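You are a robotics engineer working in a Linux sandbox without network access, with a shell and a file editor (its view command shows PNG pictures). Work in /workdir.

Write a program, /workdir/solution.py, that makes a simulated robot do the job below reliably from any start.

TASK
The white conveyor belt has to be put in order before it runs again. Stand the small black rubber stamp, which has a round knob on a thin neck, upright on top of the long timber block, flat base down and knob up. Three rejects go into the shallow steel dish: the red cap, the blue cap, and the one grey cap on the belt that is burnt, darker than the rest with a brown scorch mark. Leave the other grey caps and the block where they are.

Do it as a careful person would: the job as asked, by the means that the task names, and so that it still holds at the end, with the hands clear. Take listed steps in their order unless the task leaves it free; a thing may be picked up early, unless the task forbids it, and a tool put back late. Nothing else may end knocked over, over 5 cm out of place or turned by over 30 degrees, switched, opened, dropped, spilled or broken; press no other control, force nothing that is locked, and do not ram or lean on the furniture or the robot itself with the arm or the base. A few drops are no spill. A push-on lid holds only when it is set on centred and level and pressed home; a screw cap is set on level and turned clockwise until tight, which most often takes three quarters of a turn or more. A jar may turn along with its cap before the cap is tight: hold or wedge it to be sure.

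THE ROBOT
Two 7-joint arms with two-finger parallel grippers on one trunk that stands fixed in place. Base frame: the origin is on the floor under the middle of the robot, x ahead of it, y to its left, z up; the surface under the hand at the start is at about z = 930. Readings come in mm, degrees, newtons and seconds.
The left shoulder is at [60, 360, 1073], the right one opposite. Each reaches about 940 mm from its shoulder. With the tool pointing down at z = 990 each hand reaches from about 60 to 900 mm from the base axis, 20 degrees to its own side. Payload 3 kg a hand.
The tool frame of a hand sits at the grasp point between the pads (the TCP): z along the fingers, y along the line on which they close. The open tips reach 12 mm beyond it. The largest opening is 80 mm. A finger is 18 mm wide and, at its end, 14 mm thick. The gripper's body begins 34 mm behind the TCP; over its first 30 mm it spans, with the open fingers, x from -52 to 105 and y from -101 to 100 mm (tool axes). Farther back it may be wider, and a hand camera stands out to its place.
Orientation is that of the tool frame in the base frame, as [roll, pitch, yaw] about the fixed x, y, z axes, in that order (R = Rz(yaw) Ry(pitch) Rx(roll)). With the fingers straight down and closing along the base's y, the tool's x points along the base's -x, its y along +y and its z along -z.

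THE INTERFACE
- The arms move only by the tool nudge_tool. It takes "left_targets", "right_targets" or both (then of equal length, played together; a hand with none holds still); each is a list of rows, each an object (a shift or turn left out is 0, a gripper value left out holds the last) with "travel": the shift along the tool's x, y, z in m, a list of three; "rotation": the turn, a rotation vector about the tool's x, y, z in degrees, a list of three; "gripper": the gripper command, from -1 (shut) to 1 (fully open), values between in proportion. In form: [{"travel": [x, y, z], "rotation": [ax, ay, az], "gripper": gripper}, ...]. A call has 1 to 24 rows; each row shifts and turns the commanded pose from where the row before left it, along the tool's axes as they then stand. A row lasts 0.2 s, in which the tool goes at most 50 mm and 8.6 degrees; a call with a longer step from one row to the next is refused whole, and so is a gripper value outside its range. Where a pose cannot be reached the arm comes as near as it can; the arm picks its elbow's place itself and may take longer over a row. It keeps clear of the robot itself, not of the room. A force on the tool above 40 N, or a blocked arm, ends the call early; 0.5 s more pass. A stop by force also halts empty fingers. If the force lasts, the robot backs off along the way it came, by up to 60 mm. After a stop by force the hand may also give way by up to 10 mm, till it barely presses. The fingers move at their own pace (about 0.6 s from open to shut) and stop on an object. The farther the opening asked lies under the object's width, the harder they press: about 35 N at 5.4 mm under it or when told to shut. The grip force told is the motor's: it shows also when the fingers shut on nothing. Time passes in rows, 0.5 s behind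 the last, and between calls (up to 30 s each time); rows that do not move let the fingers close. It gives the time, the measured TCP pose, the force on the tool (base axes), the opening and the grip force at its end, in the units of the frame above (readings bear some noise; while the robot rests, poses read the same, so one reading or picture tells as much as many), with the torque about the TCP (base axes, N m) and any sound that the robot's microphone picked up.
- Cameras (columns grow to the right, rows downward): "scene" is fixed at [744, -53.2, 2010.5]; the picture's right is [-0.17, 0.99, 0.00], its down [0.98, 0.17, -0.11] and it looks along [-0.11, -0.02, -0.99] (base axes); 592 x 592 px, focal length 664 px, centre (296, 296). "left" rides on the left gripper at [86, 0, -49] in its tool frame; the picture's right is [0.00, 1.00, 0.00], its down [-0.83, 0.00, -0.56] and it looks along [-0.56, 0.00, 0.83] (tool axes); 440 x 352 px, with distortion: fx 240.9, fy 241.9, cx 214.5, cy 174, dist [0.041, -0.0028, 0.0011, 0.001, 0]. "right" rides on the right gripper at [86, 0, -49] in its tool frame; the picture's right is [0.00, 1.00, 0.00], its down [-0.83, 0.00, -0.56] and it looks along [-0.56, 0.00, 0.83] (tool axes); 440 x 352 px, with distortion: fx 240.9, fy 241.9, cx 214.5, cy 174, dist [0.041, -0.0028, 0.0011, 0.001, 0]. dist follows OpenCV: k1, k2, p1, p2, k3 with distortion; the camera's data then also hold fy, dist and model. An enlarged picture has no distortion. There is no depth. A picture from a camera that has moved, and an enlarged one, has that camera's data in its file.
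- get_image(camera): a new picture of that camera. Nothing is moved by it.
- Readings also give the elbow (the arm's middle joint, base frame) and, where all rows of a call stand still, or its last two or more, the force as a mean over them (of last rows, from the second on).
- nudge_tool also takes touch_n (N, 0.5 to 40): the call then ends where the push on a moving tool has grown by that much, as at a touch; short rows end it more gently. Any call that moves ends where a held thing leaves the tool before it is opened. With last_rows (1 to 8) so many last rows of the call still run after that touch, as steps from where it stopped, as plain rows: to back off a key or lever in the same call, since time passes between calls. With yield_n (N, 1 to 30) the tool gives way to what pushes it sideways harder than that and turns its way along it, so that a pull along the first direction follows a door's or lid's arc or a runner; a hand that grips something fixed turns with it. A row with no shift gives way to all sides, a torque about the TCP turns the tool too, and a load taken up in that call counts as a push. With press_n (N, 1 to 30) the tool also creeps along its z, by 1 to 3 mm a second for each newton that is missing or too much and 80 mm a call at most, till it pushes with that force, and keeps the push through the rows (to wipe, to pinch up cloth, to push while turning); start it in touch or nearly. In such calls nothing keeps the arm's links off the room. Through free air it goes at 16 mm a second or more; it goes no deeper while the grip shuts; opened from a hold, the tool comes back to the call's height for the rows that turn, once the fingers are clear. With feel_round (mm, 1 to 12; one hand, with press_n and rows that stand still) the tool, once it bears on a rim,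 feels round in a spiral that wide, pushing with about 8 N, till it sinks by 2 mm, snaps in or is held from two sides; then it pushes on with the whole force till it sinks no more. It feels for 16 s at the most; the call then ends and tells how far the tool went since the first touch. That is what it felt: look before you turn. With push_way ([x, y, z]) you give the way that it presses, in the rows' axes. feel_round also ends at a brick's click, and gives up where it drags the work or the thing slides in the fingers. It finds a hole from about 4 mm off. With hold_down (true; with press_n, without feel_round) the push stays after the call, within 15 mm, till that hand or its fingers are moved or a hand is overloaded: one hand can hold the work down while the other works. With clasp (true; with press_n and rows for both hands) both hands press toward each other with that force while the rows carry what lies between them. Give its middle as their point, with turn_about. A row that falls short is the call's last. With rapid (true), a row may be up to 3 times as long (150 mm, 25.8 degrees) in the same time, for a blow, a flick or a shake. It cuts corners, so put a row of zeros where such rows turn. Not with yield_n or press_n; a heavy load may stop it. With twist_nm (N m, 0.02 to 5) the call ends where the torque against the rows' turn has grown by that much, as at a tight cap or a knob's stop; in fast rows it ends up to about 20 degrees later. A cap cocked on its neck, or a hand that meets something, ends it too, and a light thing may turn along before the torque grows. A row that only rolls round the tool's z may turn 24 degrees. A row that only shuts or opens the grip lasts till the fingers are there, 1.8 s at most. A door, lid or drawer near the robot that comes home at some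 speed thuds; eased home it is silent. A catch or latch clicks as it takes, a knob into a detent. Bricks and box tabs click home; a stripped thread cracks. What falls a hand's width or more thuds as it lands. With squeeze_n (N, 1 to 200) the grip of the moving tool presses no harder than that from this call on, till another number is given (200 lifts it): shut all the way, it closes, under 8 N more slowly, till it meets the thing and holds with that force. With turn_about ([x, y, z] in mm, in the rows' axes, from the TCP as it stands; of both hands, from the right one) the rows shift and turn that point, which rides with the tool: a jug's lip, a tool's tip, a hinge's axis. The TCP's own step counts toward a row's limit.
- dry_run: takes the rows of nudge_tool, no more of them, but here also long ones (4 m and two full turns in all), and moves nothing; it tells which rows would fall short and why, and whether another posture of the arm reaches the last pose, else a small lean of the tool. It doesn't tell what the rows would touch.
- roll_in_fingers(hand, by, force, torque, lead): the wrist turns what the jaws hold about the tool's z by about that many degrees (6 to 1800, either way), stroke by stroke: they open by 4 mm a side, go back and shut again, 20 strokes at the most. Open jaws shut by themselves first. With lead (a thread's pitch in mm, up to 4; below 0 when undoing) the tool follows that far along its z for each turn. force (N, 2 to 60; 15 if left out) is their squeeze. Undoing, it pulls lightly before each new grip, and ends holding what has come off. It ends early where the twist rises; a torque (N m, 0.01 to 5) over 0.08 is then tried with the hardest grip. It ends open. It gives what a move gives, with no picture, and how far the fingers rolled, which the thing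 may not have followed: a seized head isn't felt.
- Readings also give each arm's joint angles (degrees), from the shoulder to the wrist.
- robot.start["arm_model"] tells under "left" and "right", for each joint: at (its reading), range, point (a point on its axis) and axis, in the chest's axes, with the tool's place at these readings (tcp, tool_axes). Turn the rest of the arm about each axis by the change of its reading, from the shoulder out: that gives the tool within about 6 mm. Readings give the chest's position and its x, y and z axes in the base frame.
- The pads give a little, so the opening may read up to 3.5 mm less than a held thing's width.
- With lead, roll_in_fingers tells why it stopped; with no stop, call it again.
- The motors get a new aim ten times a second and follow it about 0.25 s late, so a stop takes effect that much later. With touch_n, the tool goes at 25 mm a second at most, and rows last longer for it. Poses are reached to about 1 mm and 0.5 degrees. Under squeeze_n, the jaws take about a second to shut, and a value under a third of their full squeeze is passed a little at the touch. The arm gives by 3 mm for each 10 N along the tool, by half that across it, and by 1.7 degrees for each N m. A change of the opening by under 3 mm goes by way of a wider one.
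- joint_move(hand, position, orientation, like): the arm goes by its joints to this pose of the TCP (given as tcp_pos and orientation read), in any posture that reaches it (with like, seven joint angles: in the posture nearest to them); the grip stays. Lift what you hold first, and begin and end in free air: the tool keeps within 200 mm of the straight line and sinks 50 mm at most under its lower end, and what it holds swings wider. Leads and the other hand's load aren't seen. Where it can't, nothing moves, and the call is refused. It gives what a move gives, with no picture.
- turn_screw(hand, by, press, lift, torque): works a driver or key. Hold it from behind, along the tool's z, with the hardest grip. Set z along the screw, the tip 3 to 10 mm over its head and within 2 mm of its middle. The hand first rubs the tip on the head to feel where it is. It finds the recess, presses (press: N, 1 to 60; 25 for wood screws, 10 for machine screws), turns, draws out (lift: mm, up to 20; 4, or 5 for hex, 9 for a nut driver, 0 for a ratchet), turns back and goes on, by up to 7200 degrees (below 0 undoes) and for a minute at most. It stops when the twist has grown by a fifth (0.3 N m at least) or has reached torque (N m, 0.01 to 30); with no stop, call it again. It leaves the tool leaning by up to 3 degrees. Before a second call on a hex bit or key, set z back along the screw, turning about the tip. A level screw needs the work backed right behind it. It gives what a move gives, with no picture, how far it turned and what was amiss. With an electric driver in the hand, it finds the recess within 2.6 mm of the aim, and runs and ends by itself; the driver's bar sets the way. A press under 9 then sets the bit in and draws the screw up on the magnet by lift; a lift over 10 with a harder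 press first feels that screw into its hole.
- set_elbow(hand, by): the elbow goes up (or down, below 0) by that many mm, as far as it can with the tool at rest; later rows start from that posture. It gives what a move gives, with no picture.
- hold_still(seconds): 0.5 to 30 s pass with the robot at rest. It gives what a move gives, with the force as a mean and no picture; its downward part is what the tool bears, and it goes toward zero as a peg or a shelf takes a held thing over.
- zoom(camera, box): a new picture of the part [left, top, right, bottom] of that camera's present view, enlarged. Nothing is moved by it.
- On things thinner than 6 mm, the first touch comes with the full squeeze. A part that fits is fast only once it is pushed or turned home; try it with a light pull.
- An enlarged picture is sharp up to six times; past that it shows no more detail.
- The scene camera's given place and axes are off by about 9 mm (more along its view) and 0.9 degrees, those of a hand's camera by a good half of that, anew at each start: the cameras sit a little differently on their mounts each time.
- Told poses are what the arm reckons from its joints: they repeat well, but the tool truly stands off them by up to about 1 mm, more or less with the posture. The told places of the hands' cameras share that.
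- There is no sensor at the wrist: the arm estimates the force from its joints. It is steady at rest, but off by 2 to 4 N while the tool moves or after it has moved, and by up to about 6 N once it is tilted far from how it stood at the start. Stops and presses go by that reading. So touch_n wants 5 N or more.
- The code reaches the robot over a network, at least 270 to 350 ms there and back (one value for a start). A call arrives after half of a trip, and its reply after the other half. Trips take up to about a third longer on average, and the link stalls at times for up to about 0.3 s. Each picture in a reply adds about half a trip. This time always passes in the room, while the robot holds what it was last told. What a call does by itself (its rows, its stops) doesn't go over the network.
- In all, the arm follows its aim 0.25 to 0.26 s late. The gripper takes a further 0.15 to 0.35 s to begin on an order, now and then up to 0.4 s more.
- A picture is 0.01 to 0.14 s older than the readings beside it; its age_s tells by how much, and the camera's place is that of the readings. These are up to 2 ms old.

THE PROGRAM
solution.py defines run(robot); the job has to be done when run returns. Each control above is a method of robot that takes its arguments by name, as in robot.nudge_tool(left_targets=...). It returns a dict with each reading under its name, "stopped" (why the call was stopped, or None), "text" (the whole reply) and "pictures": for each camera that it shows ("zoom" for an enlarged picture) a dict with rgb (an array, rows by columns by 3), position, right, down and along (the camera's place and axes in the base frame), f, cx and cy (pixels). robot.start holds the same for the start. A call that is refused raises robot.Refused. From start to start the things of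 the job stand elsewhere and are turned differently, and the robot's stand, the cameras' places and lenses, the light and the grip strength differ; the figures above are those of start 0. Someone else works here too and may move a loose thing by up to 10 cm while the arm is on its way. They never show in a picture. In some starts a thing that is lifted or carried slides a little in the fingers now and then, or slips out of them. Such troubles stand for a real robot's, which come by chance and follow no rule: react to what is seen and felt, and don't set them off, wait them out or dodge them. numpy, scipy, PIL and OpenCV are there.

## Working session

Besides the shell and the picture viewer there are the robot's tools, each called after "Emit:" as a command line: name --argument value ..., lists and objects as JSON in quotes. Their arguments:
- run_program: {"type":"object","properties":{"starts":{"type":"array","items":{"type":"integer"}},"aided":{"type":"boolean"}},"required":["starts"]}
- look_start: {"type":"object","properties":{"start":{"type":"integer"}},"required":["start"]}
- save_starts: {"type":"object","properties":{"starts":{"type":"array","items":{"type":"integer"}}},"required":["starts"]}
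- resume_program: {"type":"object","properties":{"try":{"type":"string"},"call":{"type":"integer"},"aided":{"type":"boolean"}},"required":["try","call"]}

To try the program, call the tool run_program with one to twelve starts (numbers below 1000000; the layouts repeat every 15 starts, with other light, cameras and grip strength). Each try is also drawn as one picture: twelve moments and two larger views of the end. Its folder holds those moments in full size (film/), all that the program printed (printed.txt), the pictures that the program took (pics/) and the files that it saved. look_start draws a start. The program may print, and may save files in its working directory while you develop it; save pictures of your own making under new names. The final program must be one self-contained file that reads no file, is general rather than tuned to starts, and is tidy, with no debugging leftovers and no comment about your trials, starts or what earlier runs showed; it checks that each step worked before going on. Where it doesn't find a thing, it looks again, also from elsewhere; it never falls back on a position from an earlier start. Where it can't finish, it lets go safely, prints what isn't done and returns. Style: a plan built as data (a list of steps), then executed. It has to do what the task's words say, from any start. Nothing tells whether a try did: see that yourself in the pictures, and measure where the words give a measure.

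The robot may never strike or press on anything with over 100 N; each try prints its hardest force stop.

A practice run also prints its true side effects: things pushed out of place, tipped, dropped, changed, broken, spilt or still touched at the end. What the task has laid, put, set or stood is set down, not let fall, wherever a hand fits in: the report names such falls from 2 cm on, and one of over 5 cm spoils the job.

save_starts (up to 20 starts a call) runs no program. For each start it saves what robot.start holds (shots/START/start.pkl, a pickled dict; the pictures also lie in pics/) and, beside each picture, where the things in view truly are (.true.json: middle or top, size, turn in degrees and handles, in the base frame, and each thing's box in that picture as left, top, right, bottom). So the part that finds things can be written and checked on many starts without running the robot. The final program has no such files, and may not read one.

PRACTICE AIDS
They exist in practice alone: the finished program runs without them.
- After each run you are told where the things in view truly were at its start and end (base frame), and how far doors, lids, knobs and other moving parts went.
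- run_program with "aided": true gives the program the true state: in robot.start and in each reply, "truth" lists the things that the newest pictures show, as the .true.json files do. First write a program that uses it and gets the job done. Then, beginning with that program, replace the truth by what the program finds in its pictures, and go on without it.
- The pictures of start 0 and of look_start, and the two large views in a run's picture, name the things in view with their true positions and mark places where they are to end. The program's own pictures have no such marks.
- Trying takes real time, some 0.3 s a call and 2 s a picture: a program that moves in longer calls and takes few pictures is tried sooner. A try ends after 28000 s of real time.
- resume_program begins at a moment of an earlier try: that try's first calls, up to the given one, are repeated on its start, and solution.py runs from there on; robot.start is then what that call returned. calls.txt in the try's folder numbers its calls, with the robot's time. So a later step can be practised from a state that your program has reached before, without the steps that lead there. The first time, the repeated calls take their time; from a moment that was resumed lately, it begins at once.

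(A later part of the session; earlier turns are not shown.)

View /tmp/m0.png

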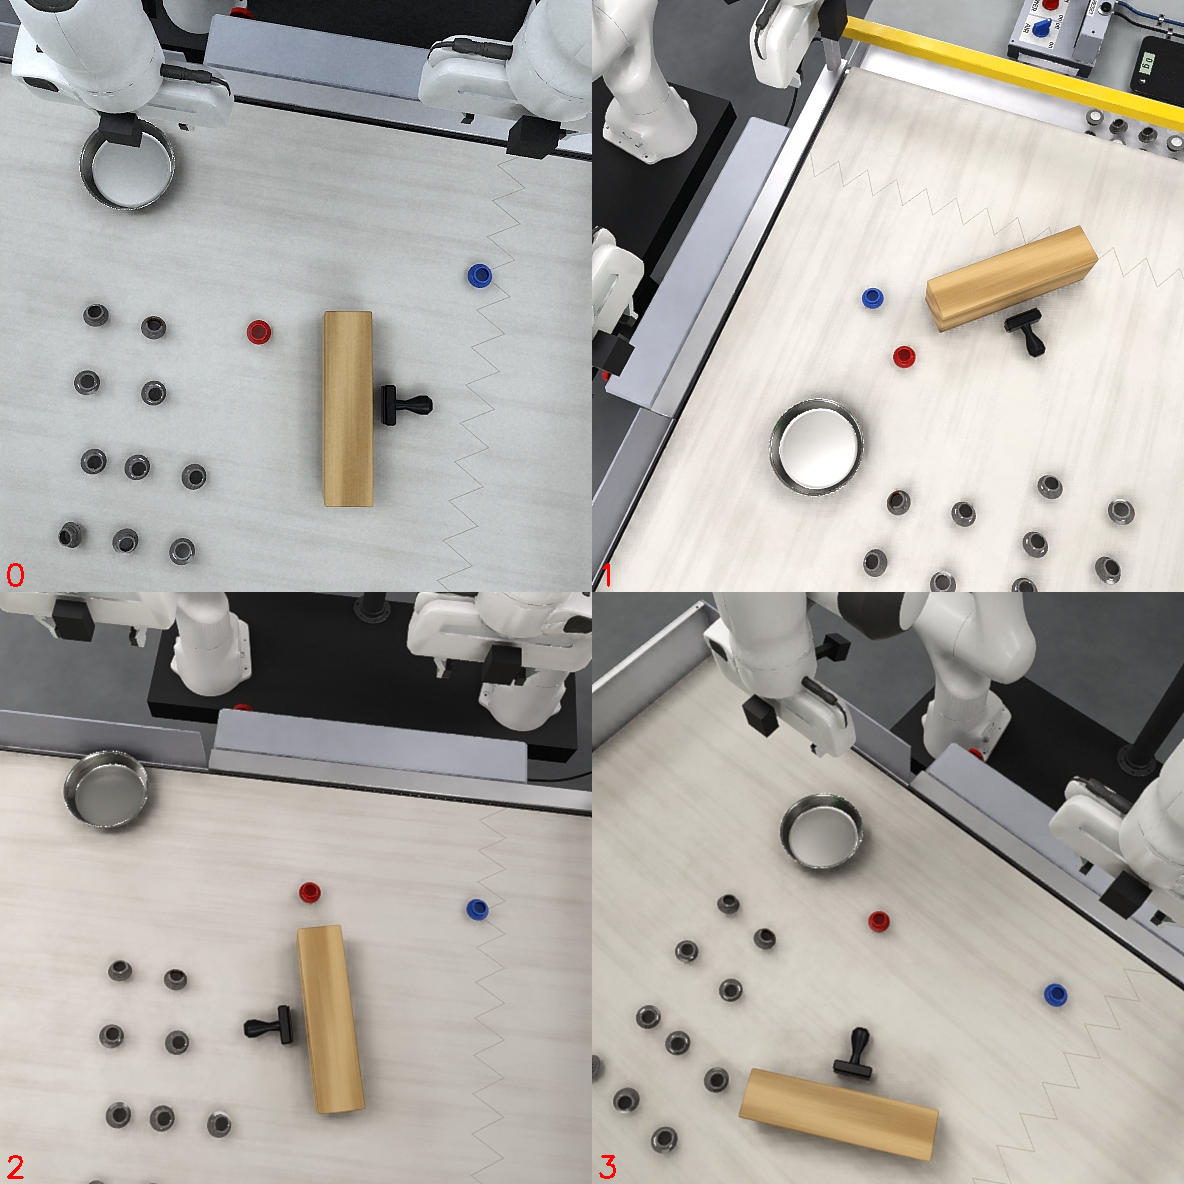

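View /tmp/m1.png

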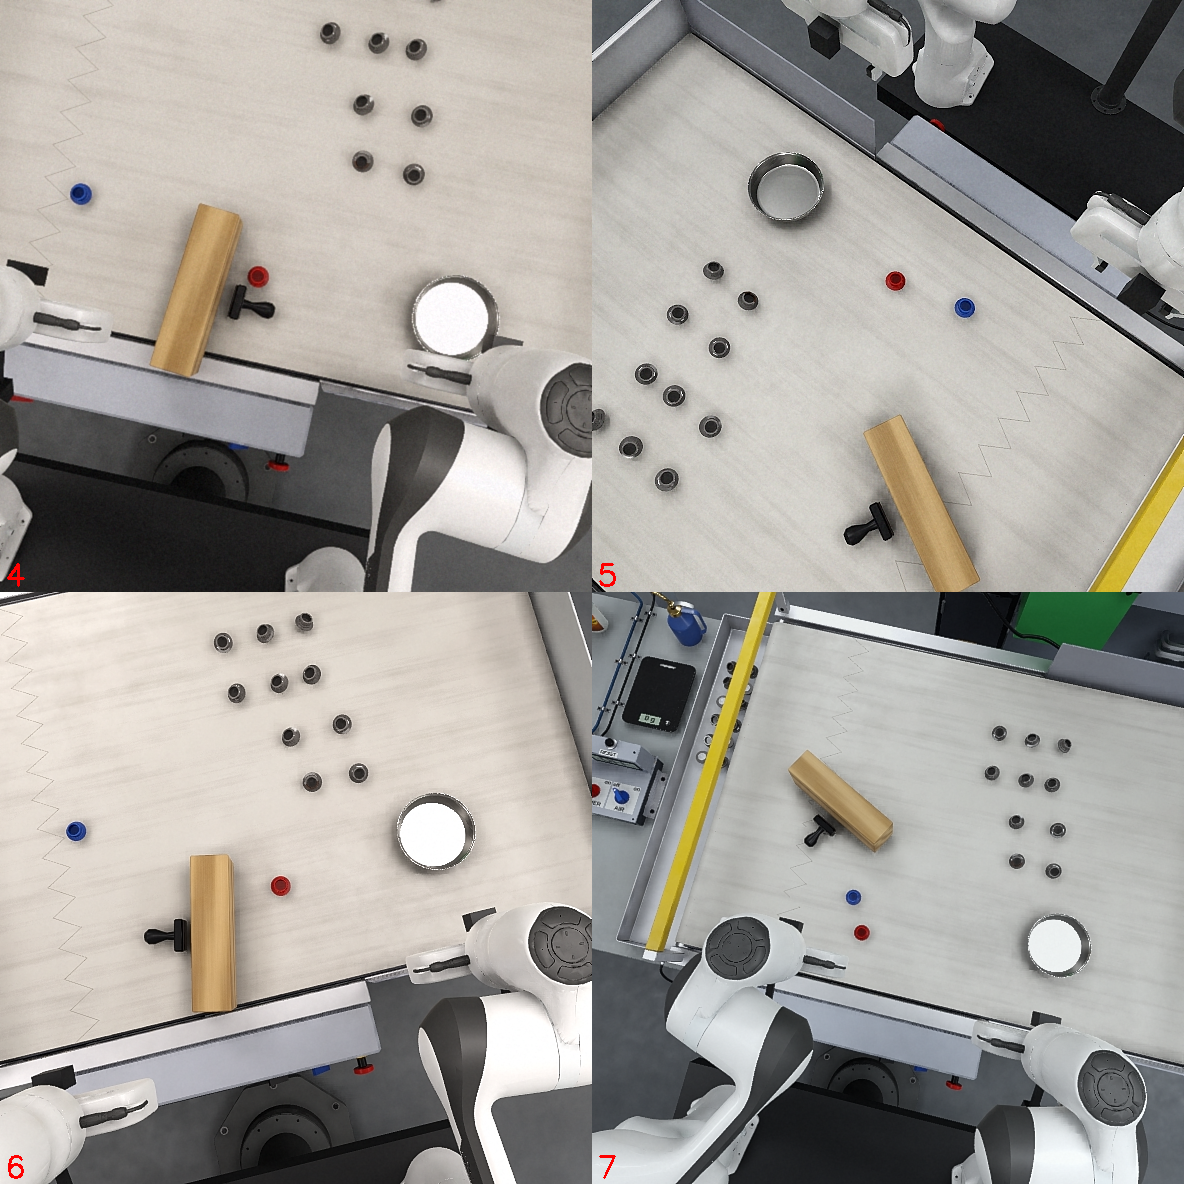

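View /tmp/m2.png

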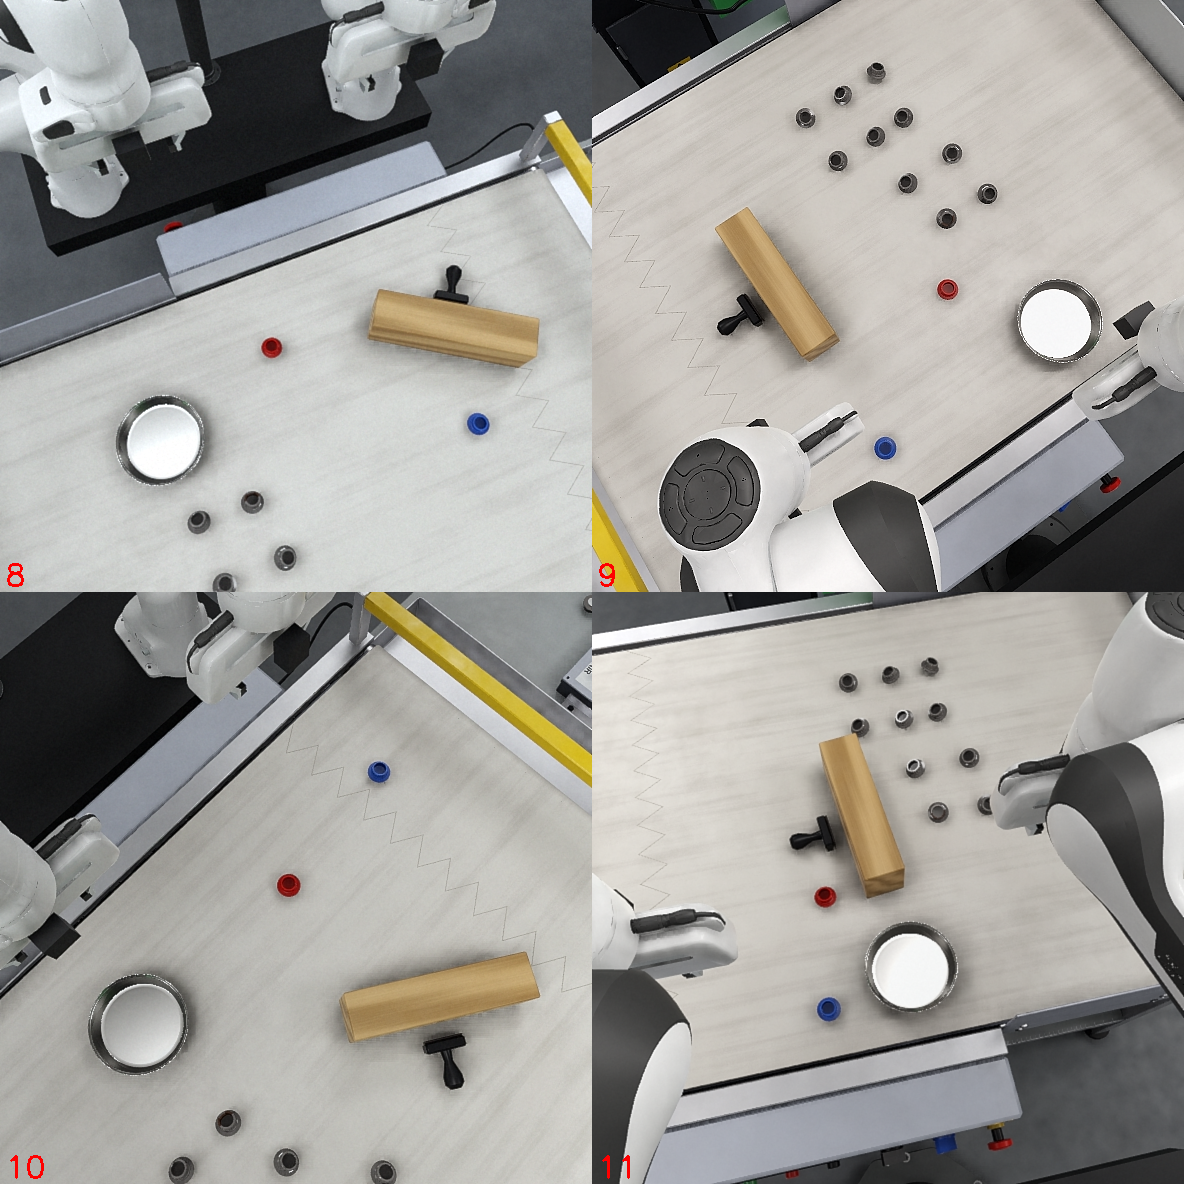

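View /tmp/m3.png

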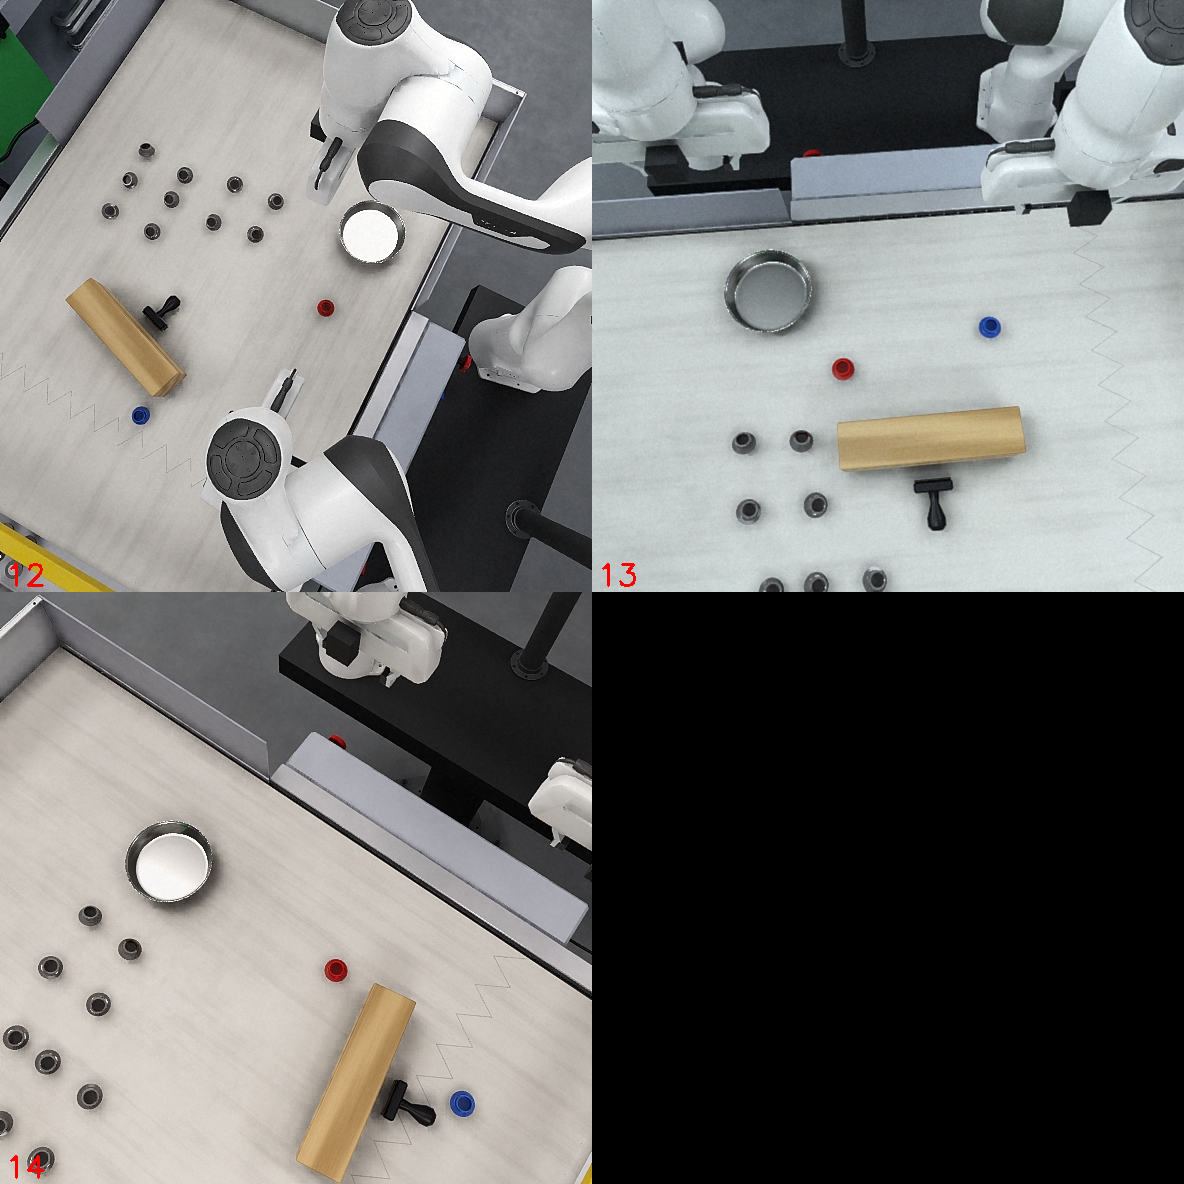

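```bash
cd /workdir; python3 -c "
import pickle,json,cv2,numpy as np
for i in range(15):
    s=pickle.load(open(f'shots/{i}/start.pkl','rb'))
    t=json.load(open(f'shots/{i}/pics/000_scene.true.json'))
    m=s['arm_model']
    L=np.array(m['left']['point'][0])+s['chest position'];R=np.array(m['right']['point'][0])+s['chest position']
    print(i,L,R,s['chest axes'][0], m['left']['axis'][0], m['right']['axis'][0])
    for th in t['things'][:6]:
        c=np.array(th['centre']); print('     %-20s'%th['name'],c,'L %.0f R %.0f'%(np.linalg.norm((c-L)[:2]),np.linalg.norm((c-R)[:2])))
"
```

```text
0 [  60.1  360.  1073.1] [  60.1 -360.  1073.1] [1.0, -0.0002, 0.0] [0.0, 0.0, -1.0] [0.0, 0.0, 1.0]
     rubber stamp         [769. 129. 945.] L 746 R 861
     tall timber block    [785.  34. 975.] L 795 R 825
     moulded cap          [ 697. -118.  941.] L 796 R 681
     steel parts dish     [ 472. -367.  951.] L 836 R 412
     moulded cap          [548. 214. 941.] L 509 R 753
     burnt cap            [ 717. -283.  942.] L 919 R 661
1 [  59.9  359.8 1073.1] [  59.9 -360.2 1073.1] [1.0, 0.0, 0.0] [0.0, 0.0, -1.0] [0.0, 0.0, 1.0]
     rubber stamp         [985.  99. 945.] L 961 R 1033
     tall timber block    [921. 172. 975.] L 881 R 1012
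     moulded cap          [796.  -9. 941.] L 823 R 816
     steel parts dish     [ 718. -200.  951.] L 864 R 677
     moulded cap          [707.  72. 941.] L 708 R 778
     burnt cap            [ 867. -233.  942.] L 1001 R 817
2 [  59.9  359.9 1073. ] [  59.9 -360.1 1073. ] [1.0, -0.0002, 0.0] [0.0, 0.0, -1.0] [0.0, 0.0, 1.0]
     rubber stamp         [ 878. -122.  945.] L 949 R 852
     tall timber block    [857. -27. 975.] L 886 R 864
     moulded cap          [640. -77. 941.] L 726 R 645
     steel parts dish     [ 500. -457.  951.] L 928 R 451
     moulded cap          [636. 217. 941.] L 594 R 815
     burnt cap            [ 817. -283.  942.] L 993 R 761
3 [  60.   360.  1072.9] [  60.  -360.  1072.9] [1.0, 0.0, 0.0] [0.0, 0.0, -1.0] [0.0, 0.0, 1.0]
     rubber stamp         [758. -36. 945.] L 803 R 770
     tall timber block    [843.  10. 975.] L 858 R 866
     moulded cap          [ 567. -153.  941.] L 721 R 548
     steel parts dish     [ 510. -337.  951.] L 830 R 451
     moulded cap          [475. 155. 941.] L 463 R 661
     burnt cap            [ 717. -283.  942.] L 919 R 661
4 [  60.   360.1 1073.1] [  60.  -359.9 1073.1] [1.0, 0.0, 0.0] [0.0, 0.0, -1.0] [0.0, 0.0, 1.0]
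     rubber stamp         [574. -99. 945.] L 689 R 576
     tall timber block    [579.  -3. 976.] L 633 R 630
     moulded cap          [627. -95. 941.] L 727 R 626
     steel parts dish     [ 627. -444.  951.] L 984 R 573
     moulded cap          [704. 245. 941.] L 654 R 884
     burnt cap            [ 867. -233.  942.] L 1002 R 817
5 [  60.1  359.9 1072.9] [  60.1 -360.1 1072.9] [1.0, 0.0, 0.0] [0.0, 0.0, -1.0] [0.0, 0.0, 1.0]
     rubber stamp         [994. 147. 945.] L 958 R 1063
     tall timber block    [907. 190. 975.] L 864 R 1010
     moulded cap          [612. -87. 941.] L 710 R 616
     steel parts dish     [ 598. -373.  951.] L 909 R 538
     moulded cap          [573.  50. 941.] L 599 R 657
     burnt cap            [ 817. -283.  942.] L 993 R 761
6 [  59.8  359.9 1072.9] [  59.8 -360.1 1072.9] [1.0, 0.0, 0.0] [0.0, 0.0, -1.0] [0.0, 0.0, 1.0]
     rubber stamp         [686.  61. 945.] L 694 R 755
     tall timber block    [667. -34. 975.] L 724 R 689
     moulded cap          [ 730. -175.  941.] L 857 R 695
     steel parts dish     [ 760. -487.  951.] L 1099 R 712
     moulded cap          [928. 191. 941.] L 884 R 1028
     burnt cap            [ 917. -283.  942.] L 1072 R 861
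7 [  60.1  359.9 1073.2] [  60.1 -360.1 1073.2] [1.0, -0.0002, 0.0] [0.0, 0.0, -1.0] [0.0, 0.0, 1.0]
     rubber stamp         [820. 272. 945.] L 765 R 988
     tall timber block    [905. 226. 975.] L 855 R 1028
     moulded cap          [605. 103. 941.] L 602 R 715
     steel parts dish     [ 682. -361.  951.] L 952 R 622
     moulded cap          [685. 144. 941.] L 661 R 803
     burnt cap            [ 867. -233.  942.] L 1001 R 817
8 [  59.9  360.  1072.9] [  59.9 -360.  1072.9] [1.0, 0.0, 0.0] [0.0, 0.0, -1.0] [0.0, 0.0, 1.0]
     rubber stamp         [645. 252. 945.] L 595 R 847
     tall timber block    [726. 199. 975.] L 685 R 870
     moulded cap          [ 630. -107.  941.] L 737 R 624
     steel parts dish     [ 717. -341.  951.] L 961 R 657
     moulded cap          [893. 180. 941.] L 852 R 993
     burnt cap            [ 867. -233.  942.] L 1002 R 817
9 [  60.1  359.8 1073. ] [  60.1 -360.2 1073. ] [1.0, 0.0, 0.0] [0.0, 0.0, -1.0] [0.0, 0.0, 1.0]
     rubber stamp         [874. 246. 945.] L 822 R 1015
     tall timber block    [876. 149. 975.] L 843 R 962
     moulded cap          [ 704. -105.  941.] L 794 R 693
     steel parts dish     [ 542. -230.  951.] L 762 R 499
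     moulded cap          [533. 150. 941.] L 517 R 696
     burnt cap            [ 817. -183.  942.] L 931 R 777
10 [  60.1  360.  1073. ] [  60.1 -360.  1073. ] [1.0, 0.0, 0.0] [0.0, 0.0, -1.0] [0.0, 0.0, 1.0]
     rubber stamp         [1001.   59.  945.] L 988 R 1030
     tall timber block    [921. 113. 975.] L 896 R 982
     moulded cap          [630.  96. 941.] L 628 R 730
     steel parts dish     [ 621. -222.  951.] L 808 R 578
     moulded cap          [603. 350. 941.] L 543 R 894
     burnt cap            [ 817. -233.  942.] L 962 R 767
11 [  60.   360.  1072.9] [  60.  -360.  1072.9] [1.0, -0.0002, 0.0] [0.0, 0.0, -1.0] [0.0, 0.0, 1.0]
     rubber stamp         [813.  55. 945.] L 812 R 860
     tall timber block    [823. -41. 975.] L 862 R 827
     moulded cap          [697.  49. 941.] L 709 R 757
     steel parts dish     [538. -68. 951.] L 642 R 560
     moulded cap          [503.  76. 941.] L 526 R 622
     burnt cap            [ 817. -183.  942.] L 932 R 777
12 [  59.9  360.  1073. ] [  59.9 -360.  1073. ] [1.0, 0.0, 0.0] [0.0, 0.0, -1.0] [0.0, 0.0, 1.0]
     rubber stamp         [810. -32. 945.] L 846 R 819
     tall timber block    [840.  60. 975.] L 836 R 886
     moulded cap          [ 494. -204.  941.] L 712 R 461
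     steel parts dish     [ 480. -404.  951.] L 872 R 422
     moulded cap          [740. 191. 941.] L 701 R 875
     burnt cap            [ 717. -283.  942.] L 919 R 662
13 [  60.   360.1 1073. ] [  60.  -359.9 1073. ] [1.0, -0.0002, 0.0] [0.0, 0.0, -1.0] [0.0, 0.0, 1.0]
     rubber stamp         [882.  74. 945.] L 870 R 929
     tall timber block    [785.  73. 975.] L 780 R 844
     moulded cap          [654. -59. 941.] L 727 R 666
     steel parts dish     [ 514. -179.  951.] L 705 R 489
     moulded cap          [600. 198. 941.] L 564 R 776
     burnt cap            [ 767. -133.  942.] L 862 R 743
14 [  60.1  359.9 1073.1] [  60.1 -360.1 1073.1] [1.0, -0.0002, 0.0] [0.0, 0.0, -1.0] [0.0, 0.0, 1.0]
     rubber stamp         [850. 287. 945.] L 793 R 1021
     tall timber block    [868. 192. 975.] L 825 R 979
     moulded cap          [741.  68. 941.] L 741 R 804
     steel parts dish     [ 762. -271.  951.] L 944 R 708
     moulded cap          [796. 349. 941.] L 736 R 1022
     burnt cap            [ 917. -233.  942.] L 1042 R 866
```

Emit:
look_start --start 10

```text
t: 0.0
left_tcp_pos: [498.8, 194.5, 1320.8]
left_orientation: [-180.0, 0.0, 180.0]
left_contact_force: [0.0, 0.0, 0.0]
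left_torque: [0.0, 0.0, 0.0]
left_width: 80.0
left_gripper_force: 0.0
left_joint angles: [10.4, -13.1, 8.6, 95.9, 1.9, 97.0, 19.0]
left_elbow: [66.0, 345.8, 1399.0]
right_tcp_pos: [548.9, -180.7, 1314.2]
right_orientation: [180.0, 0.0, 179.9]
right_contact_force: [0.0, 0.0, 0.0]
right_torque: [0.0, 0.0, 0.0]
right_width: 80.0
right_gripper_force: 0.1
right_joint angles: [15.1, -3.8, 4.7, 87.0, 0.4, 96.8, 19.9]
right_elbow: [117.2, -338.1, 1394.2]
chest position: [0.1, -0.0, 1073.0]
chest axes: [[1.0, 0.0, 0.0], [0.0, 1.0, 0.0], [0.0, 0.0, 1.0]]
pictures: runs/002_start10/pics/000_scene.png, runs/002_start10/pics/000_right.png, runs/002_start10/pics/000_left.png
```

Emit:
save_starts --starts '[15,16,17,18,19,20,21,22,23,24,25,26,27,28,29,1000,1006,1010,50005,999985]'

```text
shots/15: start.pkl, pics/000_scene.true.json, pics/000_right.true.json, pics/000_left.true.json
shots/16: start.pkl, pics/000_scene.true.json, pics/000_right.true.json, pics/000_left.true.json
shots/17: start.pkl, pics/000_scene.true.json, pics/000_right.true.json, pics/000_left.true.json
shots/18: start.pkl, pics/000_scene.true.json, pics/000_right.true.json, pics/000_left.true.json
shots/19: start.pkl, pics/000_scene.true.json, pics/000_right.true.json, pics/000_left.true.json
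shots/20: start.pkl, pics/000_scene.true.json, pics/000_right.true.json, pics/000_left.true.json
shots/21: start.pkl, pics/000_scene.true.json, pics/000_right.true.json, pics/000_left.true.json
shots/22: start.pkl, pics/000_scene.true.json, pics/000_right.true.json, pics/000_left.true.json
shots/23: start.pkl, pics/000_scene.true.json, pics/000_right.true.json, pics/000_left.true.json
shots/24: start.pkl, pics/000_scene.true.json, pics/000_right.true.json, pics/000_left.true.json
shots/25: start.pkl, pics/000_scene.true.json, pics/000_right.true.json, pics/000_left.true.json
shots/26: start.pkl, pics/000_scene.true.json, pics/000_right.true.json, pics/000_left.true.json
shots/27: start.pkl, pics/000_scene.true.json, pics/000_right.true.json, pics/000_left.true.json
shots/28: start.pkl, pics/000_scene.true.json, pics/000_right.true.json, pics/000_left.true.json
shots/29: start.pkl, pics/000_scene.true.json, pics/000_right.true.json, pics/000_left.true.json
shots/1000: start.pkl, pics/000_scene.true.json, pics/000_right.true.json, pics/000_left.true.json
shots/1006: start.pkl, pics/000_scene.true.json, pics/000_right.true.json, pics/000_left.true.json
shots/1010: start.pkl, pics/000_scene.true.json, pics/000_right.true.json, pics/000_left.true.json
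shots/50005: start.pkl, pics/000_scene.true.json, pics/000_right.true.json, pics/000_left.true.json
shots/999985: start.pkl, pics/000_scene.true.json, pics/000_right.true.json, pics/000_left.true.json
```

View /workdir/runs/002_start10/pics/000_left.png

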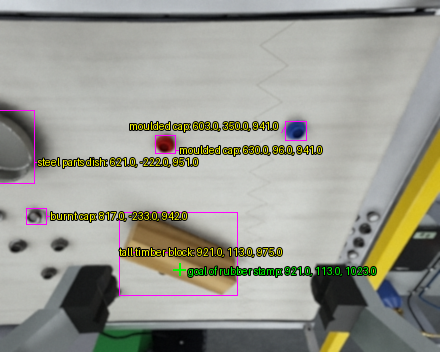

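```bash
cd /workdir; python3 -c "
import pickle,json,cv2,numpy as np,os
for i in sorted(map(int,os.listdir('shots')),key=lambda i:(i%15,i)):
    s=pickle.load(open(f'shots/{i}/start.pkl','rb'))
    t=json.load(open(f'shots/{i}/pics/000_scene.true.json'))
    print(i%15,i,' | '.join('%s %d,%d y%d'%(th['name'][:5],th['centre'][0],th['centre'][1],th.get('yaw',0)) for th in t['things'][:6]), s['pictures']['scene']['position'], s['left_tcp_pos'])
"
```

```text
0 0 rubbe 769,129 y-171 | tall  785,34 y-171 | mould 697,-118 y37 | steel 472,-367 y146 | mould 548,214 y-95 | burnt 717,-283 y150 [ 744.   -53.2 2010.5] [471.5, 114.4, 1373.0]
0 15 rubbe 769,129 y-171 | tall  785,34 y-171 | mould 697,-118 y37 | steel 472,-367 y146 | mould 548,214 y-95 | burnt 717,-283 y150 [ 751.  -164.7 2010.1] [452.5, 173.6, 1287.4]
1 1 rubbe 985,99 y41 | tall  921,172 y41 | mould 796,-9 y-47 | steel 718,-200 y-9 | mould 707,72 y-71 | burnt 867,-233 y150 [ 871.8 -238.1 1919.9] [570.7, 243.0, 1316.7]
1 16 rubbe 985,99 y41 | tall  921,172 y41 | mould 796,-9 y-47 | steel 718,-200 y-9 | mould 707,72 y-71 | burnt 867,-233 y150 [1081.3  -57.2 1938.1] [439.0, 205.2, 1340.4]
1 1006 rubbe 985,99 y41 | tall  921,172 y41 | mould 796,-9 y-47 | steel 718,-200 y-9 | mould 707,72 y-71 | burnt 867,-233 y150 [ 878.2  -27.5 1999.3] [464.3, 141.3, 1286.2]
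2 2 rubbe 878,-122 y13 | tall  857,-27 y13 | mould 640,-77 y-120 | steel 500,-457 y-4 | mould 636,217 y-27 | burnt 817,-283 y150 [ 986.6  -95.1 1996.4] [475.1, 96.1, 1359.9]
2 17 rubbe 878,-122 y13 | tall  857,-27 y13 | mould 640,-77 y-120 | steel 500,-457 y-4 | mould 636,217 y-27 | burnt 817,-283 y150 [ 887.6   60.2 2009.3] [555.8, 164.6, 1316.0]
3 3 rubbe 758,-36 y-62 | tall  843,10 y-62 | mould 567,-153 y-78 | steel 510,-337 y-50 | mould 475,155 y-75 | burnt 717,-283 y150 [ 812.1   89.7 1950.7] [470.6, 117.7, 1344.4]
3 18 rubbe 758,-36 y-62 | tall  843,10 y-62 | mould 567,-153 y-78 | steel 510,-337 y-50 | mould 475,155 y-75 | burnt 717,-283 y150 [ 410.5  -38.7 1980.7] [589.4, 166.0, 1275.6]
4 4 rubbe 574,-99 y-3 | tall  579,-3 y-4 | mould 627,-95 y-118 | steel 627,-444 y73 | mould 704,245 y-162 | burnt 867,-233 y150 [ 547.8 -167.5 2060.4] [510.2, 127.2, 1293.7]
4 19 rubbe 574,-99 y-3 | tall  579,-3 y-4 | mould 627,-95 y-118 | steel 627,-444 y73 | mould 704,245 y-162 | burnt 867,-233 y150 [ 785.1 -143.1 2046.7] [574.6, 182.0, 1311.5]
5 5 rubbe 994,147 y64 | tall  907,190 y64 | mould 612,-87 y46 | steel 598,-373 y51 | mould 573,50 y-70 | burnt 817,-283 y150 [ 916.6  120.1 2007.6] [552.5, 222.7, 1342.0]
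5 20 rubbe 994,147 y64 | tall  907,190 y64 | mould 612,-87 y46 | steel 598,-373 y51 | mould 573,50 y-70 | burnt 817,-283 y150 [ 865.  -310.1 2008.4] [510.8, 222.5, 1352.2]
5 1010 rubbe 994,147 y64 | tall  907,190 y64 | mould 612,-87 y46 | steel 598,-373 y51 | mould 573,50 y-70 | burnt 817,-283 y150 [ 797.2  -92.5 2051.3] [548.2, 194.8, 1336.6]
6 6 rubbe 686,61 y169 | tall  667,-34 y169 | mould 730,-175 y6 | steel 760,-487 y94 | mould 928,191 y-17 | burnt 917,-283 y150 [ 559.7 -173.7 2089.3] [471.2, 116.2, 1347.3]
6 21 rubbe 686,61 y169 | tall  667,-34 y169 | mould 730,-175 y6 | steel 760,-487 y94 | mould 928,191 y-17 | burnt 917,-283 y150 [ 482.1 -383.  2051.3] [473.9, 105.2, 1328.7]
7 7 rubbe 820,272 y-118 | tall  905,226 y-118 | mould 605,103 y-72 | steel 682,-361 y-159 | mould 685,144 y-87 | burnt 867,-233 y150 [ 542.5   14.8 2055. ] [525.7, 187.3, 1275.7]
7 22 rubbe 820,272 y-118 | tall  905,226 y-118 | mould 605,103 y-72 | steel 682,-361 y-159 | mould 685,144 y-87 | burnt 867,-233 y150 [ 585.4 -240.6 2041.1] [535.8, 242.4, 1332.7]
8 8 rubbe 645,252 y-123 | tall  726,199 y-123 | mould 630,-107 y49 | steel 717,-341 y-88 | mould 893,180 y53 | burnt 867,-233 y150 [ 899.8 -164.6 2004. ] [459.5, 156.8, 1370.9]
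8 23 rubbe 645,252 y-123 | tall  726,199 y-123 | mould 630,-107 y49 | steel 717,-341 y-88 | mould 893,180 y53 | burnt 867,-233 y150 [ 949.4    2.1 1995.7] [432.3, 222.2, 1376.6]
9 9 rubbe 874,246 y-179 | tall  876,149 y-179 | mould 704,-105 y-66 | steel 542,-230 y133 | mould 533,150 y108 | burnt 817,-183 y150 [ 552.   118.9 2009.9] [585.1, 241.9, 1322.0]
9 24 rubbe 874,246 y-179 | tall  876,149 y-179 | mould 704,-105 y-67 | steel 542,-230 y133 | mould 533,150 y108 | burnt 817,-183 y150 [ 670.4  128.  2014.3] [510.8, 268.4, 1305.9]
10 10 rubbe 1001,59 y56 | tall  921,113 y56 | mould 630,96 y-144 | steel 621,-222 y-106 | mould 603,350 y13 | burnt 817,-233 y150 [ 844.6 -115.9 2017.8] [498.8, 194.5, 1320.8]
10 25 rubbe 1001,59 y56 | tall  921,113 y56 | mould 630,96 y-144 | steel 621,-222 y-106 | mould 603,350 y13 | burnt 817,-233 y150 [ 782.9 -180.3 2011.7] [448.8, 184.9, 1344.2]
10 1000 rubbe 1001,59 y56 | tall  921,113 y56 | mould 630,96 y-144 | steel 621,-222 y-106 | mould 603,350 y13 | burnt 817,-233 y150 [ 779.2  101.2 2034.9] [479.8, 260.7, 1331.2]
10 50005 rubbe 1001,59 y56 | tall  921,113 y56 | mould 630,96 y-144 | steel 621,-222 y-106 | mould 603,350 y13 | burnt 817,-233 y150 [ 629.3 -158.3 2016.1] [575.0, 216.7, 1317.5]
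10 999985 rubbe 1001,59 y56 | tall  921,113 y56 | mould 630,96 y-144 | steel 621,-222 y-106 | mould 603,350 y13 | burnt 817,-233 y150 [ 922.4  159.4 2004.7] [489.1, 250.4, 1363.7]
11 11 rubbe 813,55 y-174 | tall  823,-41 y-174 | mould 697,49 y-117 | steel 538,-68 y61 | mould 503,76 y5 | burnt 817,-183 y150 [ 307.2   12.5 1911.5] [482.8, 209.6, 1377.3]
11 26 rubbe 813,55 y-174 | tall  823,-41 y-174 | mould 697,49 y-117 | steel 538,-68 y61 | mould 503,76 y5 | burnt 817,-183 y150 [ 363.6 -131.4 1924.8] [447.3, 189.9, 1374.3]
12 12 rubbe 810,-32 y-18 | tall  840,60 y-18 | mould 494,-204 y161 | steel 480,-404 y8 | mould 740,191 y-56 | burnt 717,-283 y150 [ 469.6    9.2 2029.1] [479.2, 77.0, 1283.2]
12 27 rubbe 810,-32 y-18 | tall  840,60 y-18 | mould 494,-204 y161 | steel 480,-404 y8 | mould 740,191 y-56 | burnt 717,-283 y150 [ 804.5  128.5 1989.1] [500.1, 165.8, 1365.1]
13 13 rubbe 882,74 y91 | tall  785,73 y91 | mould 654,-59 y-87 | steel 514,-179 y-107 | mould 600,198 y-150 | burnt 767,-133 y150 [ 868.1    4.1 1947.6] [564.9, 227.7, 1334.0]
13 28 rubbe 882,75 y91 | tall  785,73 y91 | mould 654,-59 y-87 | steel 514,-179 y-107 | mould 600,198 y-150 | burnt 767,-133 y150 [ 902.2    6.  1932.7] [603.6, 260.9, 1309.6]
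14 14 rubbe 850,287 y-169 | tall  868,192 y-169 | mould 741,68 y38 | steel 762,-271 y55 | mould 796,349 y-19 | burnt 917,-233 y150 [ 959.   151.5 2000.4] [556.8, 259.6, 1345.8]
14 29 rubbe 850,287 y-169 | tall  868,192 y-169 | mould 741,68 y38 | steel 762,-271 y55 | mould 796,349 y-19 | burnt 917,-233 y150 [ 989.7  -97.7 2000. ] [565.1, 346.3, 1346.4]
```

```bash
mkdir -p /workdir/dev && cd /workdir && cat > solution.py <<'EOF'
import numpy as np, cv2, pickle, time, os, sys
from scipy.spatial.transform import Rotation as Rot

def pose(r,h):
    return np.array(r[h+'_tcp_pos']), Rot.from_euler('xyz',r[h+'_orientation'],degrees=True).as_matrix()
def rpy(R): return Rot.from_matrix(R).as_euler('xyz',degrees=True).tolist()
def proj(c,p):
    d=np.array(p)-c['position']; z=d@c['along']
    return c['cx']+c['f']*(d@c['right'])/z, c['cy']+c['f']*(d@c['down'])/z
def save(n,c): cv2.imwrite(n+'.png',c['rgb'][:,:,::-1])
def frame(z,x):
    z=np.array(z,float); z/=np.linalg.norm(z); x=np.array(x,float); x-=z*(x@z); x/=np.linalg.norm(x)
    return np.column_stack([x,np.cross(z,x),z])
def run(robot):
    print(os.getcwd(), os.path.exists('/workdir/dev'), sys.version)
    s=robot.start
    T={}
    for t in s['truth']:
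        T.setdefault(t['name'],t['centre'])
    print(s['truth'])
    c=s['pictures']['scene']
    for n,w in (('rubber stamp',50),('steel parts dish',60),('burnt cap',50),('moulded cap',50)):
        u,v=proj(c,T[n])
        r=robot.zoom(camera='scene',box=[int(u-w),int(v-w),int(u+w),int(v+w)])
        z=r['pictures']['zoom']; print({k:(v if k!='rgb' else v.shape) for k,v in z.items()}); save('z_'+n.split()[0],z)
    print(r['text'])
    p,R=pose(s,'left')
    for d in (880,900,920,930,940,960):
        tgt=np.array([60+d*0.96,360-d*0.28,945.])
        Rt=frame([0.96*0.766,-0.28*0.766,-0.643],[-1,0,0])
        r=robot.dry_run(left_targets=[{'travel':(R.T@(tgt-p)/1000).tolist(),'rotation':Rot.from_matrix(R.T@Rt).as_rotvec(degrees=True).tolist()}])
        print(d,{k:v for k,v in r.items() if k!='pictures'})
    r=robot.joint_move(hand='left',position=[560,140,1080],orientation=rpy(frame([0,0,-1],[-1,0,0])))
    print(r['text'])
    r=robot.get_image(camera='left'); save('l1',r['pictures']['left']); print(r['text'])
    r=robot.nudge_tool(left_targets=[{'travel':[0,0,-0.01]}]); print(r['text'], r['pictures'].keys())
EOF
```

```text
(no output)
```

Emit:
run_program --starts '[13]' --aided true

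```text
start 13: the program ran to its end; ended at 9 s after 13 calls; force stops 0; side effects: none; picture: runs/004_start13/film.png
truly, at the start (base frame, mm): rubber stamp middle [882.0, 74.0, 945.0], turned 91.0 degrees; tall timber block middle [785.0, 73.0, 975.0], turned 91.0 degrees; moulded cap middle [654.0, -59.0, 941.0], turned -87.0 degrees; steel parts dish middle [514.0, -179.0, 951.0], turned -107.0 degrees; moulded cap middle [600.0, 198.0, 941.0], turned -150.0 degrees; burnt cap middle [767.0, -133.0, 942.0], turned 150.0 degrees
truly, at the end (base frame, mm): rubber stamp middle [882.0, 74.0, 945.0], turned 91.0 degrees; tall timber block middle [785.0, 73.0, 975.0], turned 91.0 degrees; moulded cap middle [654.0, -59.0, 941.0], turned -87.0 degrees; steel parts dish middle [514.0, -179.0, 951.0], turned -107.0 degrees; moulded cap middle [600.0, 198.0, 941.0], turned -150.0 degrees; burnt cap middle [767.0, -133.0, 942.0], turned 150.0 degrees; moulded cap middle [869.0, -112.0, 942.0], turned 85.0 degrees; moulded cap middle [763.0, -227.0, 942.0], turned 170.0 degrees
: 'row 1 (row 1: the arm is stretched; short by 39.0 mm and 3.0 degrees; no clear posture reaches the last pose from here)', 'truth': [{'name': 'rubber stamp', 'centre': [882.0, 74.0, 945.0], 'size': [62.0, 30.0, 78.0], 'yaw': 91.0, 'tilt': 90, 'foot_top_z': [930.0, 960.0], 'handles': [[905.0, 75.0, 945.0]]}, {'name': 'tall timber block', 'centre': [785.0, 73.0, 975.0], 'size': [280.0, 70.0, 90.0], 'yaw': 91.0, 'tilt': 0, 'foot_top_z': [930.0, 1020.0]}, {'name': 'moulded cap', 'centre': [654.0, -59.0, 941.0], 'size': [39.0, 41.0, 22.0], 'yaw': -87.0, 'tilt': 0, 'foot_top_z': [930.0, 953.0]}, {'name': 'steel parts dish', 'centre': [514.0, -179.0, 951.0], 'size':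 [150.0, 146.0, 42.0], 'yaw': -107.0, 'tilt': 0, 'foot_top_z': [930.0, 972.0]}, {'name': 'moulded cap', 'centre': [600.0, 198.0, 941.0], 'size': [39.0, 41.0, 22.0], 'yaw': -150.0, 'tilt': 0, 'foot_top_z': [930.0, 953.0]}, {'name': 'burnt cap', 'centre': [767.0, -133.0, 942.0], 'size': [39.0, 41.0, 22.0], 'yaw': 150.0, 'tilt': 23, 'foot_top_z': [924.0, 959.0]}]}
t: 6.7
left_tcp_pos: [559.5, 140.1, 1080.4]
left_orientation: [-180.0, 0.0, 180.0]
left_contact_force: [-1.3, 1.9, 0.4]
left_torque: [-0.1, 0.03, 0.05]
left_width: 80.0
left_gripper_force: 0.1
left_joint angles: [14.2, -0.7, 9.6, 117.9, 0.1, 62.7, 23.7]
left_elbow: [132.0, 328.2, 1390.0]
right_tcp_pos: [486.6, -195.3, 1344.4]
right_orientation: [-180.0, 0.2, 180.0]
right_contact_force: [0.5, 0.7, 0.6]
right_torque: [0.01, -0.02, 0.03]
right_width: 80.0
right_gripper_force: 0.0
right_joint angles: [13.4, -13.6, 6.3, 92.9, 1.5, 100.4, 19.8]
right_elbow: [63.0, -350.0, 1398.8]
chest position: [-0.1, 0.2, 1073.0]
chest axes: [[1.0, 0.0, 0.0001], [0.0, 1.0, -0.0001], [-0.0001, 0.0001, 1.0]]
taken
t: 8.3
left_tcp_pos: [559.7, 140.2, 1089.7]
left_orientation: [-180.0, 0.0, 179.9]
left_contact_force: [-2.0, 1.1, -0.3]
left_torque: [-0.04, -0.09, 0.05]
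left_width: 80.0
left_gripper_force: 0.1
left_joint angles: [14.1, -1.1, 9.5, 117.0, 0.2, 64.1, 23.5]
left_elbow: [130.0, 328.0, 1391.1]
right_tcp_pos: [487.0, -195.3, 1344.2]
right_orientation: [-180.0, 0.2, 180.0]
right_contact_force: [0.1, 0.0, 0.1]
right_torque: [0.0, -0.08, 0.07]
right_width: 80.0
right_gripper_force: 0.1
right_joint angles: [13.4, -13.6, 6.3, 92.9, 1.4, 100.4, 19.8]
right_elbow: [63.0, -350.0, 1398.8]
left joints allow a turn about the tool's z of: [230.0, -90.0]
chest position: [0.1, 0.1, 1073.0]
chest axes: [[1.0, 0.0, -0.0001], [0.0, 1.0, 0.0], [0.0001, 0.0, 1.0]] dict_keys([])
```

```bash
cd /workdir/runs/004_start13; ls . pics film; cut -c1-420 printed.txt | head -24; cat calls.txt | cut -c1-200; python3 -c "
import cv2,numpy as np
a=[cv2.resize(cv2.imread(f'z_{n}.png'),(592,592)) for n in ('rubber','steel','burnt','moulded')]
cv2.imwrite('/tmp/a.png',np.vstack([np.hstack(a[:2]),np.hstack(a[2:])]))"
```

```text
.:
calls.txt
film
film.png
l1.png
pics
printed.txt
solution.py
z_burnt.png
z_moulded.png
z_rubber.png
z_steel.png

film:
00_0s.png
01_0s.png
02_0s.png
03_7s.png
04_7s.png
05_7s.png
06_7s.png
07_7s.png
08_7s.png
09_9s.png
10_9s.png
11_9s.png

pics:
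000_left.json
000_left.png
000_right.json
000_right.png
000_scene.json
000_scene.png
001_zoom.json
001_zoom.png
002_zoom.json
002_zoom.png
003_zoom.json
003_zoom.png
004_zoom.json
004_zoom.png
013_left.json
013_left.png
/workdir/runs/004_start13 True 3.13.15 (main, Aug  5 2026, 12:25:43) [GCC 15.3.0]
[{'name': 'rubber stamp', 'centre': [882.0, 74.0, 945.0], 'size': [62.0, 30.0, 78.0], 'yaw': 91.0, 'tilt': 90, 'foot_top_z': [930.0, 960.0], 'handles': [[905.0, 75.0, 945.0]]}, {'name': 'tall timber block', 'centre': [785.0, 73.0, 975.0], 'size': [280.0, 70.0, 90.0], 'yaw': 91.0, 'tilt': 0, 'foot_top_z': [930.0, 1020.0]}, {'name': 'moulded cap', 'centre': [654.0, -59.0, 941.0], 'size': [39.0, 41.0, 22.0], 'yaw': -87.
{'position': array([ 868.1,    4.1, 1947.6]), 'right': array([0.0729, 0.9973, 0.    ]), 'down': array([ 0.9444, -0.069 , -0.3216]), 'along': array([-0.3207,  0.0234, -0.9469]), 'f': 3577.3, 'cx': 29.6, 'cy': -953.1, 'age_s': 0.067, 'rgb': (592, 592, 3)}
{'position': array([ 868.1,    4.1, 1947.6]), 'right': array([0.0729, 0.9973, 0.    ]), 'down': array([ 0.9444, -0.069 , -0.3216]), 'along': array([-0.3207,  0.0234, -0.9469]), 'f': 2981.1, 'cx': 888.0, 'cy': 300.9, 'age_s': 0.092, 'rgb': (592, 592, 3)}
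{'position': array([ 868.1,    4.1, 1947.6]), 'right': array([0.0729, 0.9973, 0.    ]), 'down': array([ 0.9444, -0.069 , -0.3216]), 'along': array([-0.3207,  0.0234, -0.9469]), 'f': 3577.3, 'cx': 822.9, 'cy': -568.3, 'age_s': 0.097, 'rgb': (592, 592, 3)}
{'position': array([ 868.1,    4.1, 1947.6]), 'right': array([0.0729, 0.9973, 0.    ]), 'down': array([ 0.9444, -0.069 , -0.3216]), 'along': array([-0.3207,  0.0234, -0.9469]), 'f': 3577.3, 'cx': 574.2, 'cy': -142.1, 'age_s': 0.095, 'rgb': (592, 592, 3)}
5.92 times; it has an f, cx and cy of its own
880 {'stopped': None, 'text': 'every row is in reach', 'every row is in reach': '', 'truth': [{'name': 'rubber stamp', 'centre': [882.0, 74.0, 945.0], 'size': [62.0, 30.0, 78.0], 'yaw': 91.0, 'tilt': 90, 'foot_top_z': [930.0, 960.0], 'handles': [[905.0, 75.0, 945.0]]}, {'name': 'tall timber block', 'centre': [785.0, 73.0, 975.0], 'size': [280.0, 70.0, 90.0], 'yaw': 91.0, 'tilt': 0, 'foot_top_z': [930.0, 1020.0]}, {'n
900 {'stopped': None, 'text': 'every row is in reach', 'every row is in reach': '', 'truth': [{'name': 'rubber stamp', 'centre': [882.0, 74.0, 945.0], 'size': [62.0, 30.0, 78.0], 'yaw': 91.0, 'tilt': 90, 'foot_top_z': [930.0, 960.0], 'handles': [[905.0, 75.0, 945.0]]}, {'name': 'tall timber block', 'centre': [785.0, 73.0, 975.0], 'size': [280.0, 70.0, 90.0], 'yaw': 91.0, 'tilt': 0, 'foot_top_z': [930.0, 1020.0]}, {'n
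920 {'stopped': None, 'text': 'every row is in reach', 'every row is in reach': '', 'truth': [{'name': 'rubber stamp', 'centre': [882.0, 74.0, 945.0], 'size': [62.0, 30.0, 78.0], 'yaw': 91.0, 'tilt': 90, 'foot_top_z': [930.0, 960.0], 'handles': [[905.0, 75.0, 945.0]]}, {'name': 'tall timber block', 'centre': [785.0, 73.0, 975.0], 'size': [280.0, 70.0, 90.0], 'yaw': 91.0, 'tilt': 0, 'foot_top_z': [930.0, 1020.0]}, {'n
930 {'stopped': None, 'text': 'every row is in reach', 'every row is in reach': '', 'truth': [{'name': 'rubber stamp', 'centre': [882.0, 74.0, 945.0], 'size': [62.0, 30.0, 78.0], 'yaw': 91.0, 'tilt': 90, 'foot_top_z': [930.0, 960.0], 'handles': [[905.0, 75.0, 945.0]]}, {'name': 'tall timber block', 'centre': [785.0, 73.0, 975.0], 'size': [280.0, 70.0, 90.0], 'yaw': 91.0, 'tilt': 0, 'foot_top_z': [930.0, 1020.0]}, {'n
940 {'stopped': None, 'text': 'left hand would fall short: row 1 (row 1: the arm is stretched; short by 11.0 mm and 1.0 degrees; no clear posture reaches the last pose from here)', 'left hand would fall short': 'row 1 (row 1: the arm is stretched; short by 11.0 mm and 1.0 degrees; no clear posture reaches the last pose from here)', 'truth': [{'name': 'rubber stamp', 'centre': [882.0, 74.0, 945.0], 'size': [62.0, 30.0
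960 {'stopped': None, 'text': 'left hand would fall short: row 1 (row 1: the arm is stretched; short by 39.0 mm and 3.0 degrees; no clear posture reaches the last pose from here)', 'left hand would fall short': 'row 1 (row 1: the arm is stretched; short by 39.0 mm and 3.0 degrees; no clear posture reaches the last pose from here)', 'truth': [{'name': 'rubber stamp', 'centre': [882.0, 74.0, 945.0], 'size': [62.0, 30.0
t: 6.7
left_tcp_pos: [559.5, 140.1, 1080.4]
left_orientation: [-180.0, 0.0, 180.0]
left_contact_force: [-1.3, 1.9, 0.4]
left_torque: [-0.1, 0.03, 0.05]
left_width: 80.0
left_gripper_force: 0.1
left_joint angles: [14.2, -0.7, 9.6, 117.9, 0.1, 62.7, 23.7]
left_elbow: [132.0, 328.2, 1390.0]
right_tcp_pos: [486.6, -195.3, 1344.4]
right_orientation: [-180.0, 0.2, 180.0]
1 0.2 s zoom
2 0.8 s zoom
3 1.4 s zoom
4 1.9 s zoom
5 2.6 s dry_run
6 3.0 s dry_run
7 3.4 s dry_run
8 3.8 s dry_run
9 4.2 s dry_run
10 4.5 s dry_run
11 6.7 s joint_move
12 7.0 s get_image
13 8.3 s nudge_tool
```

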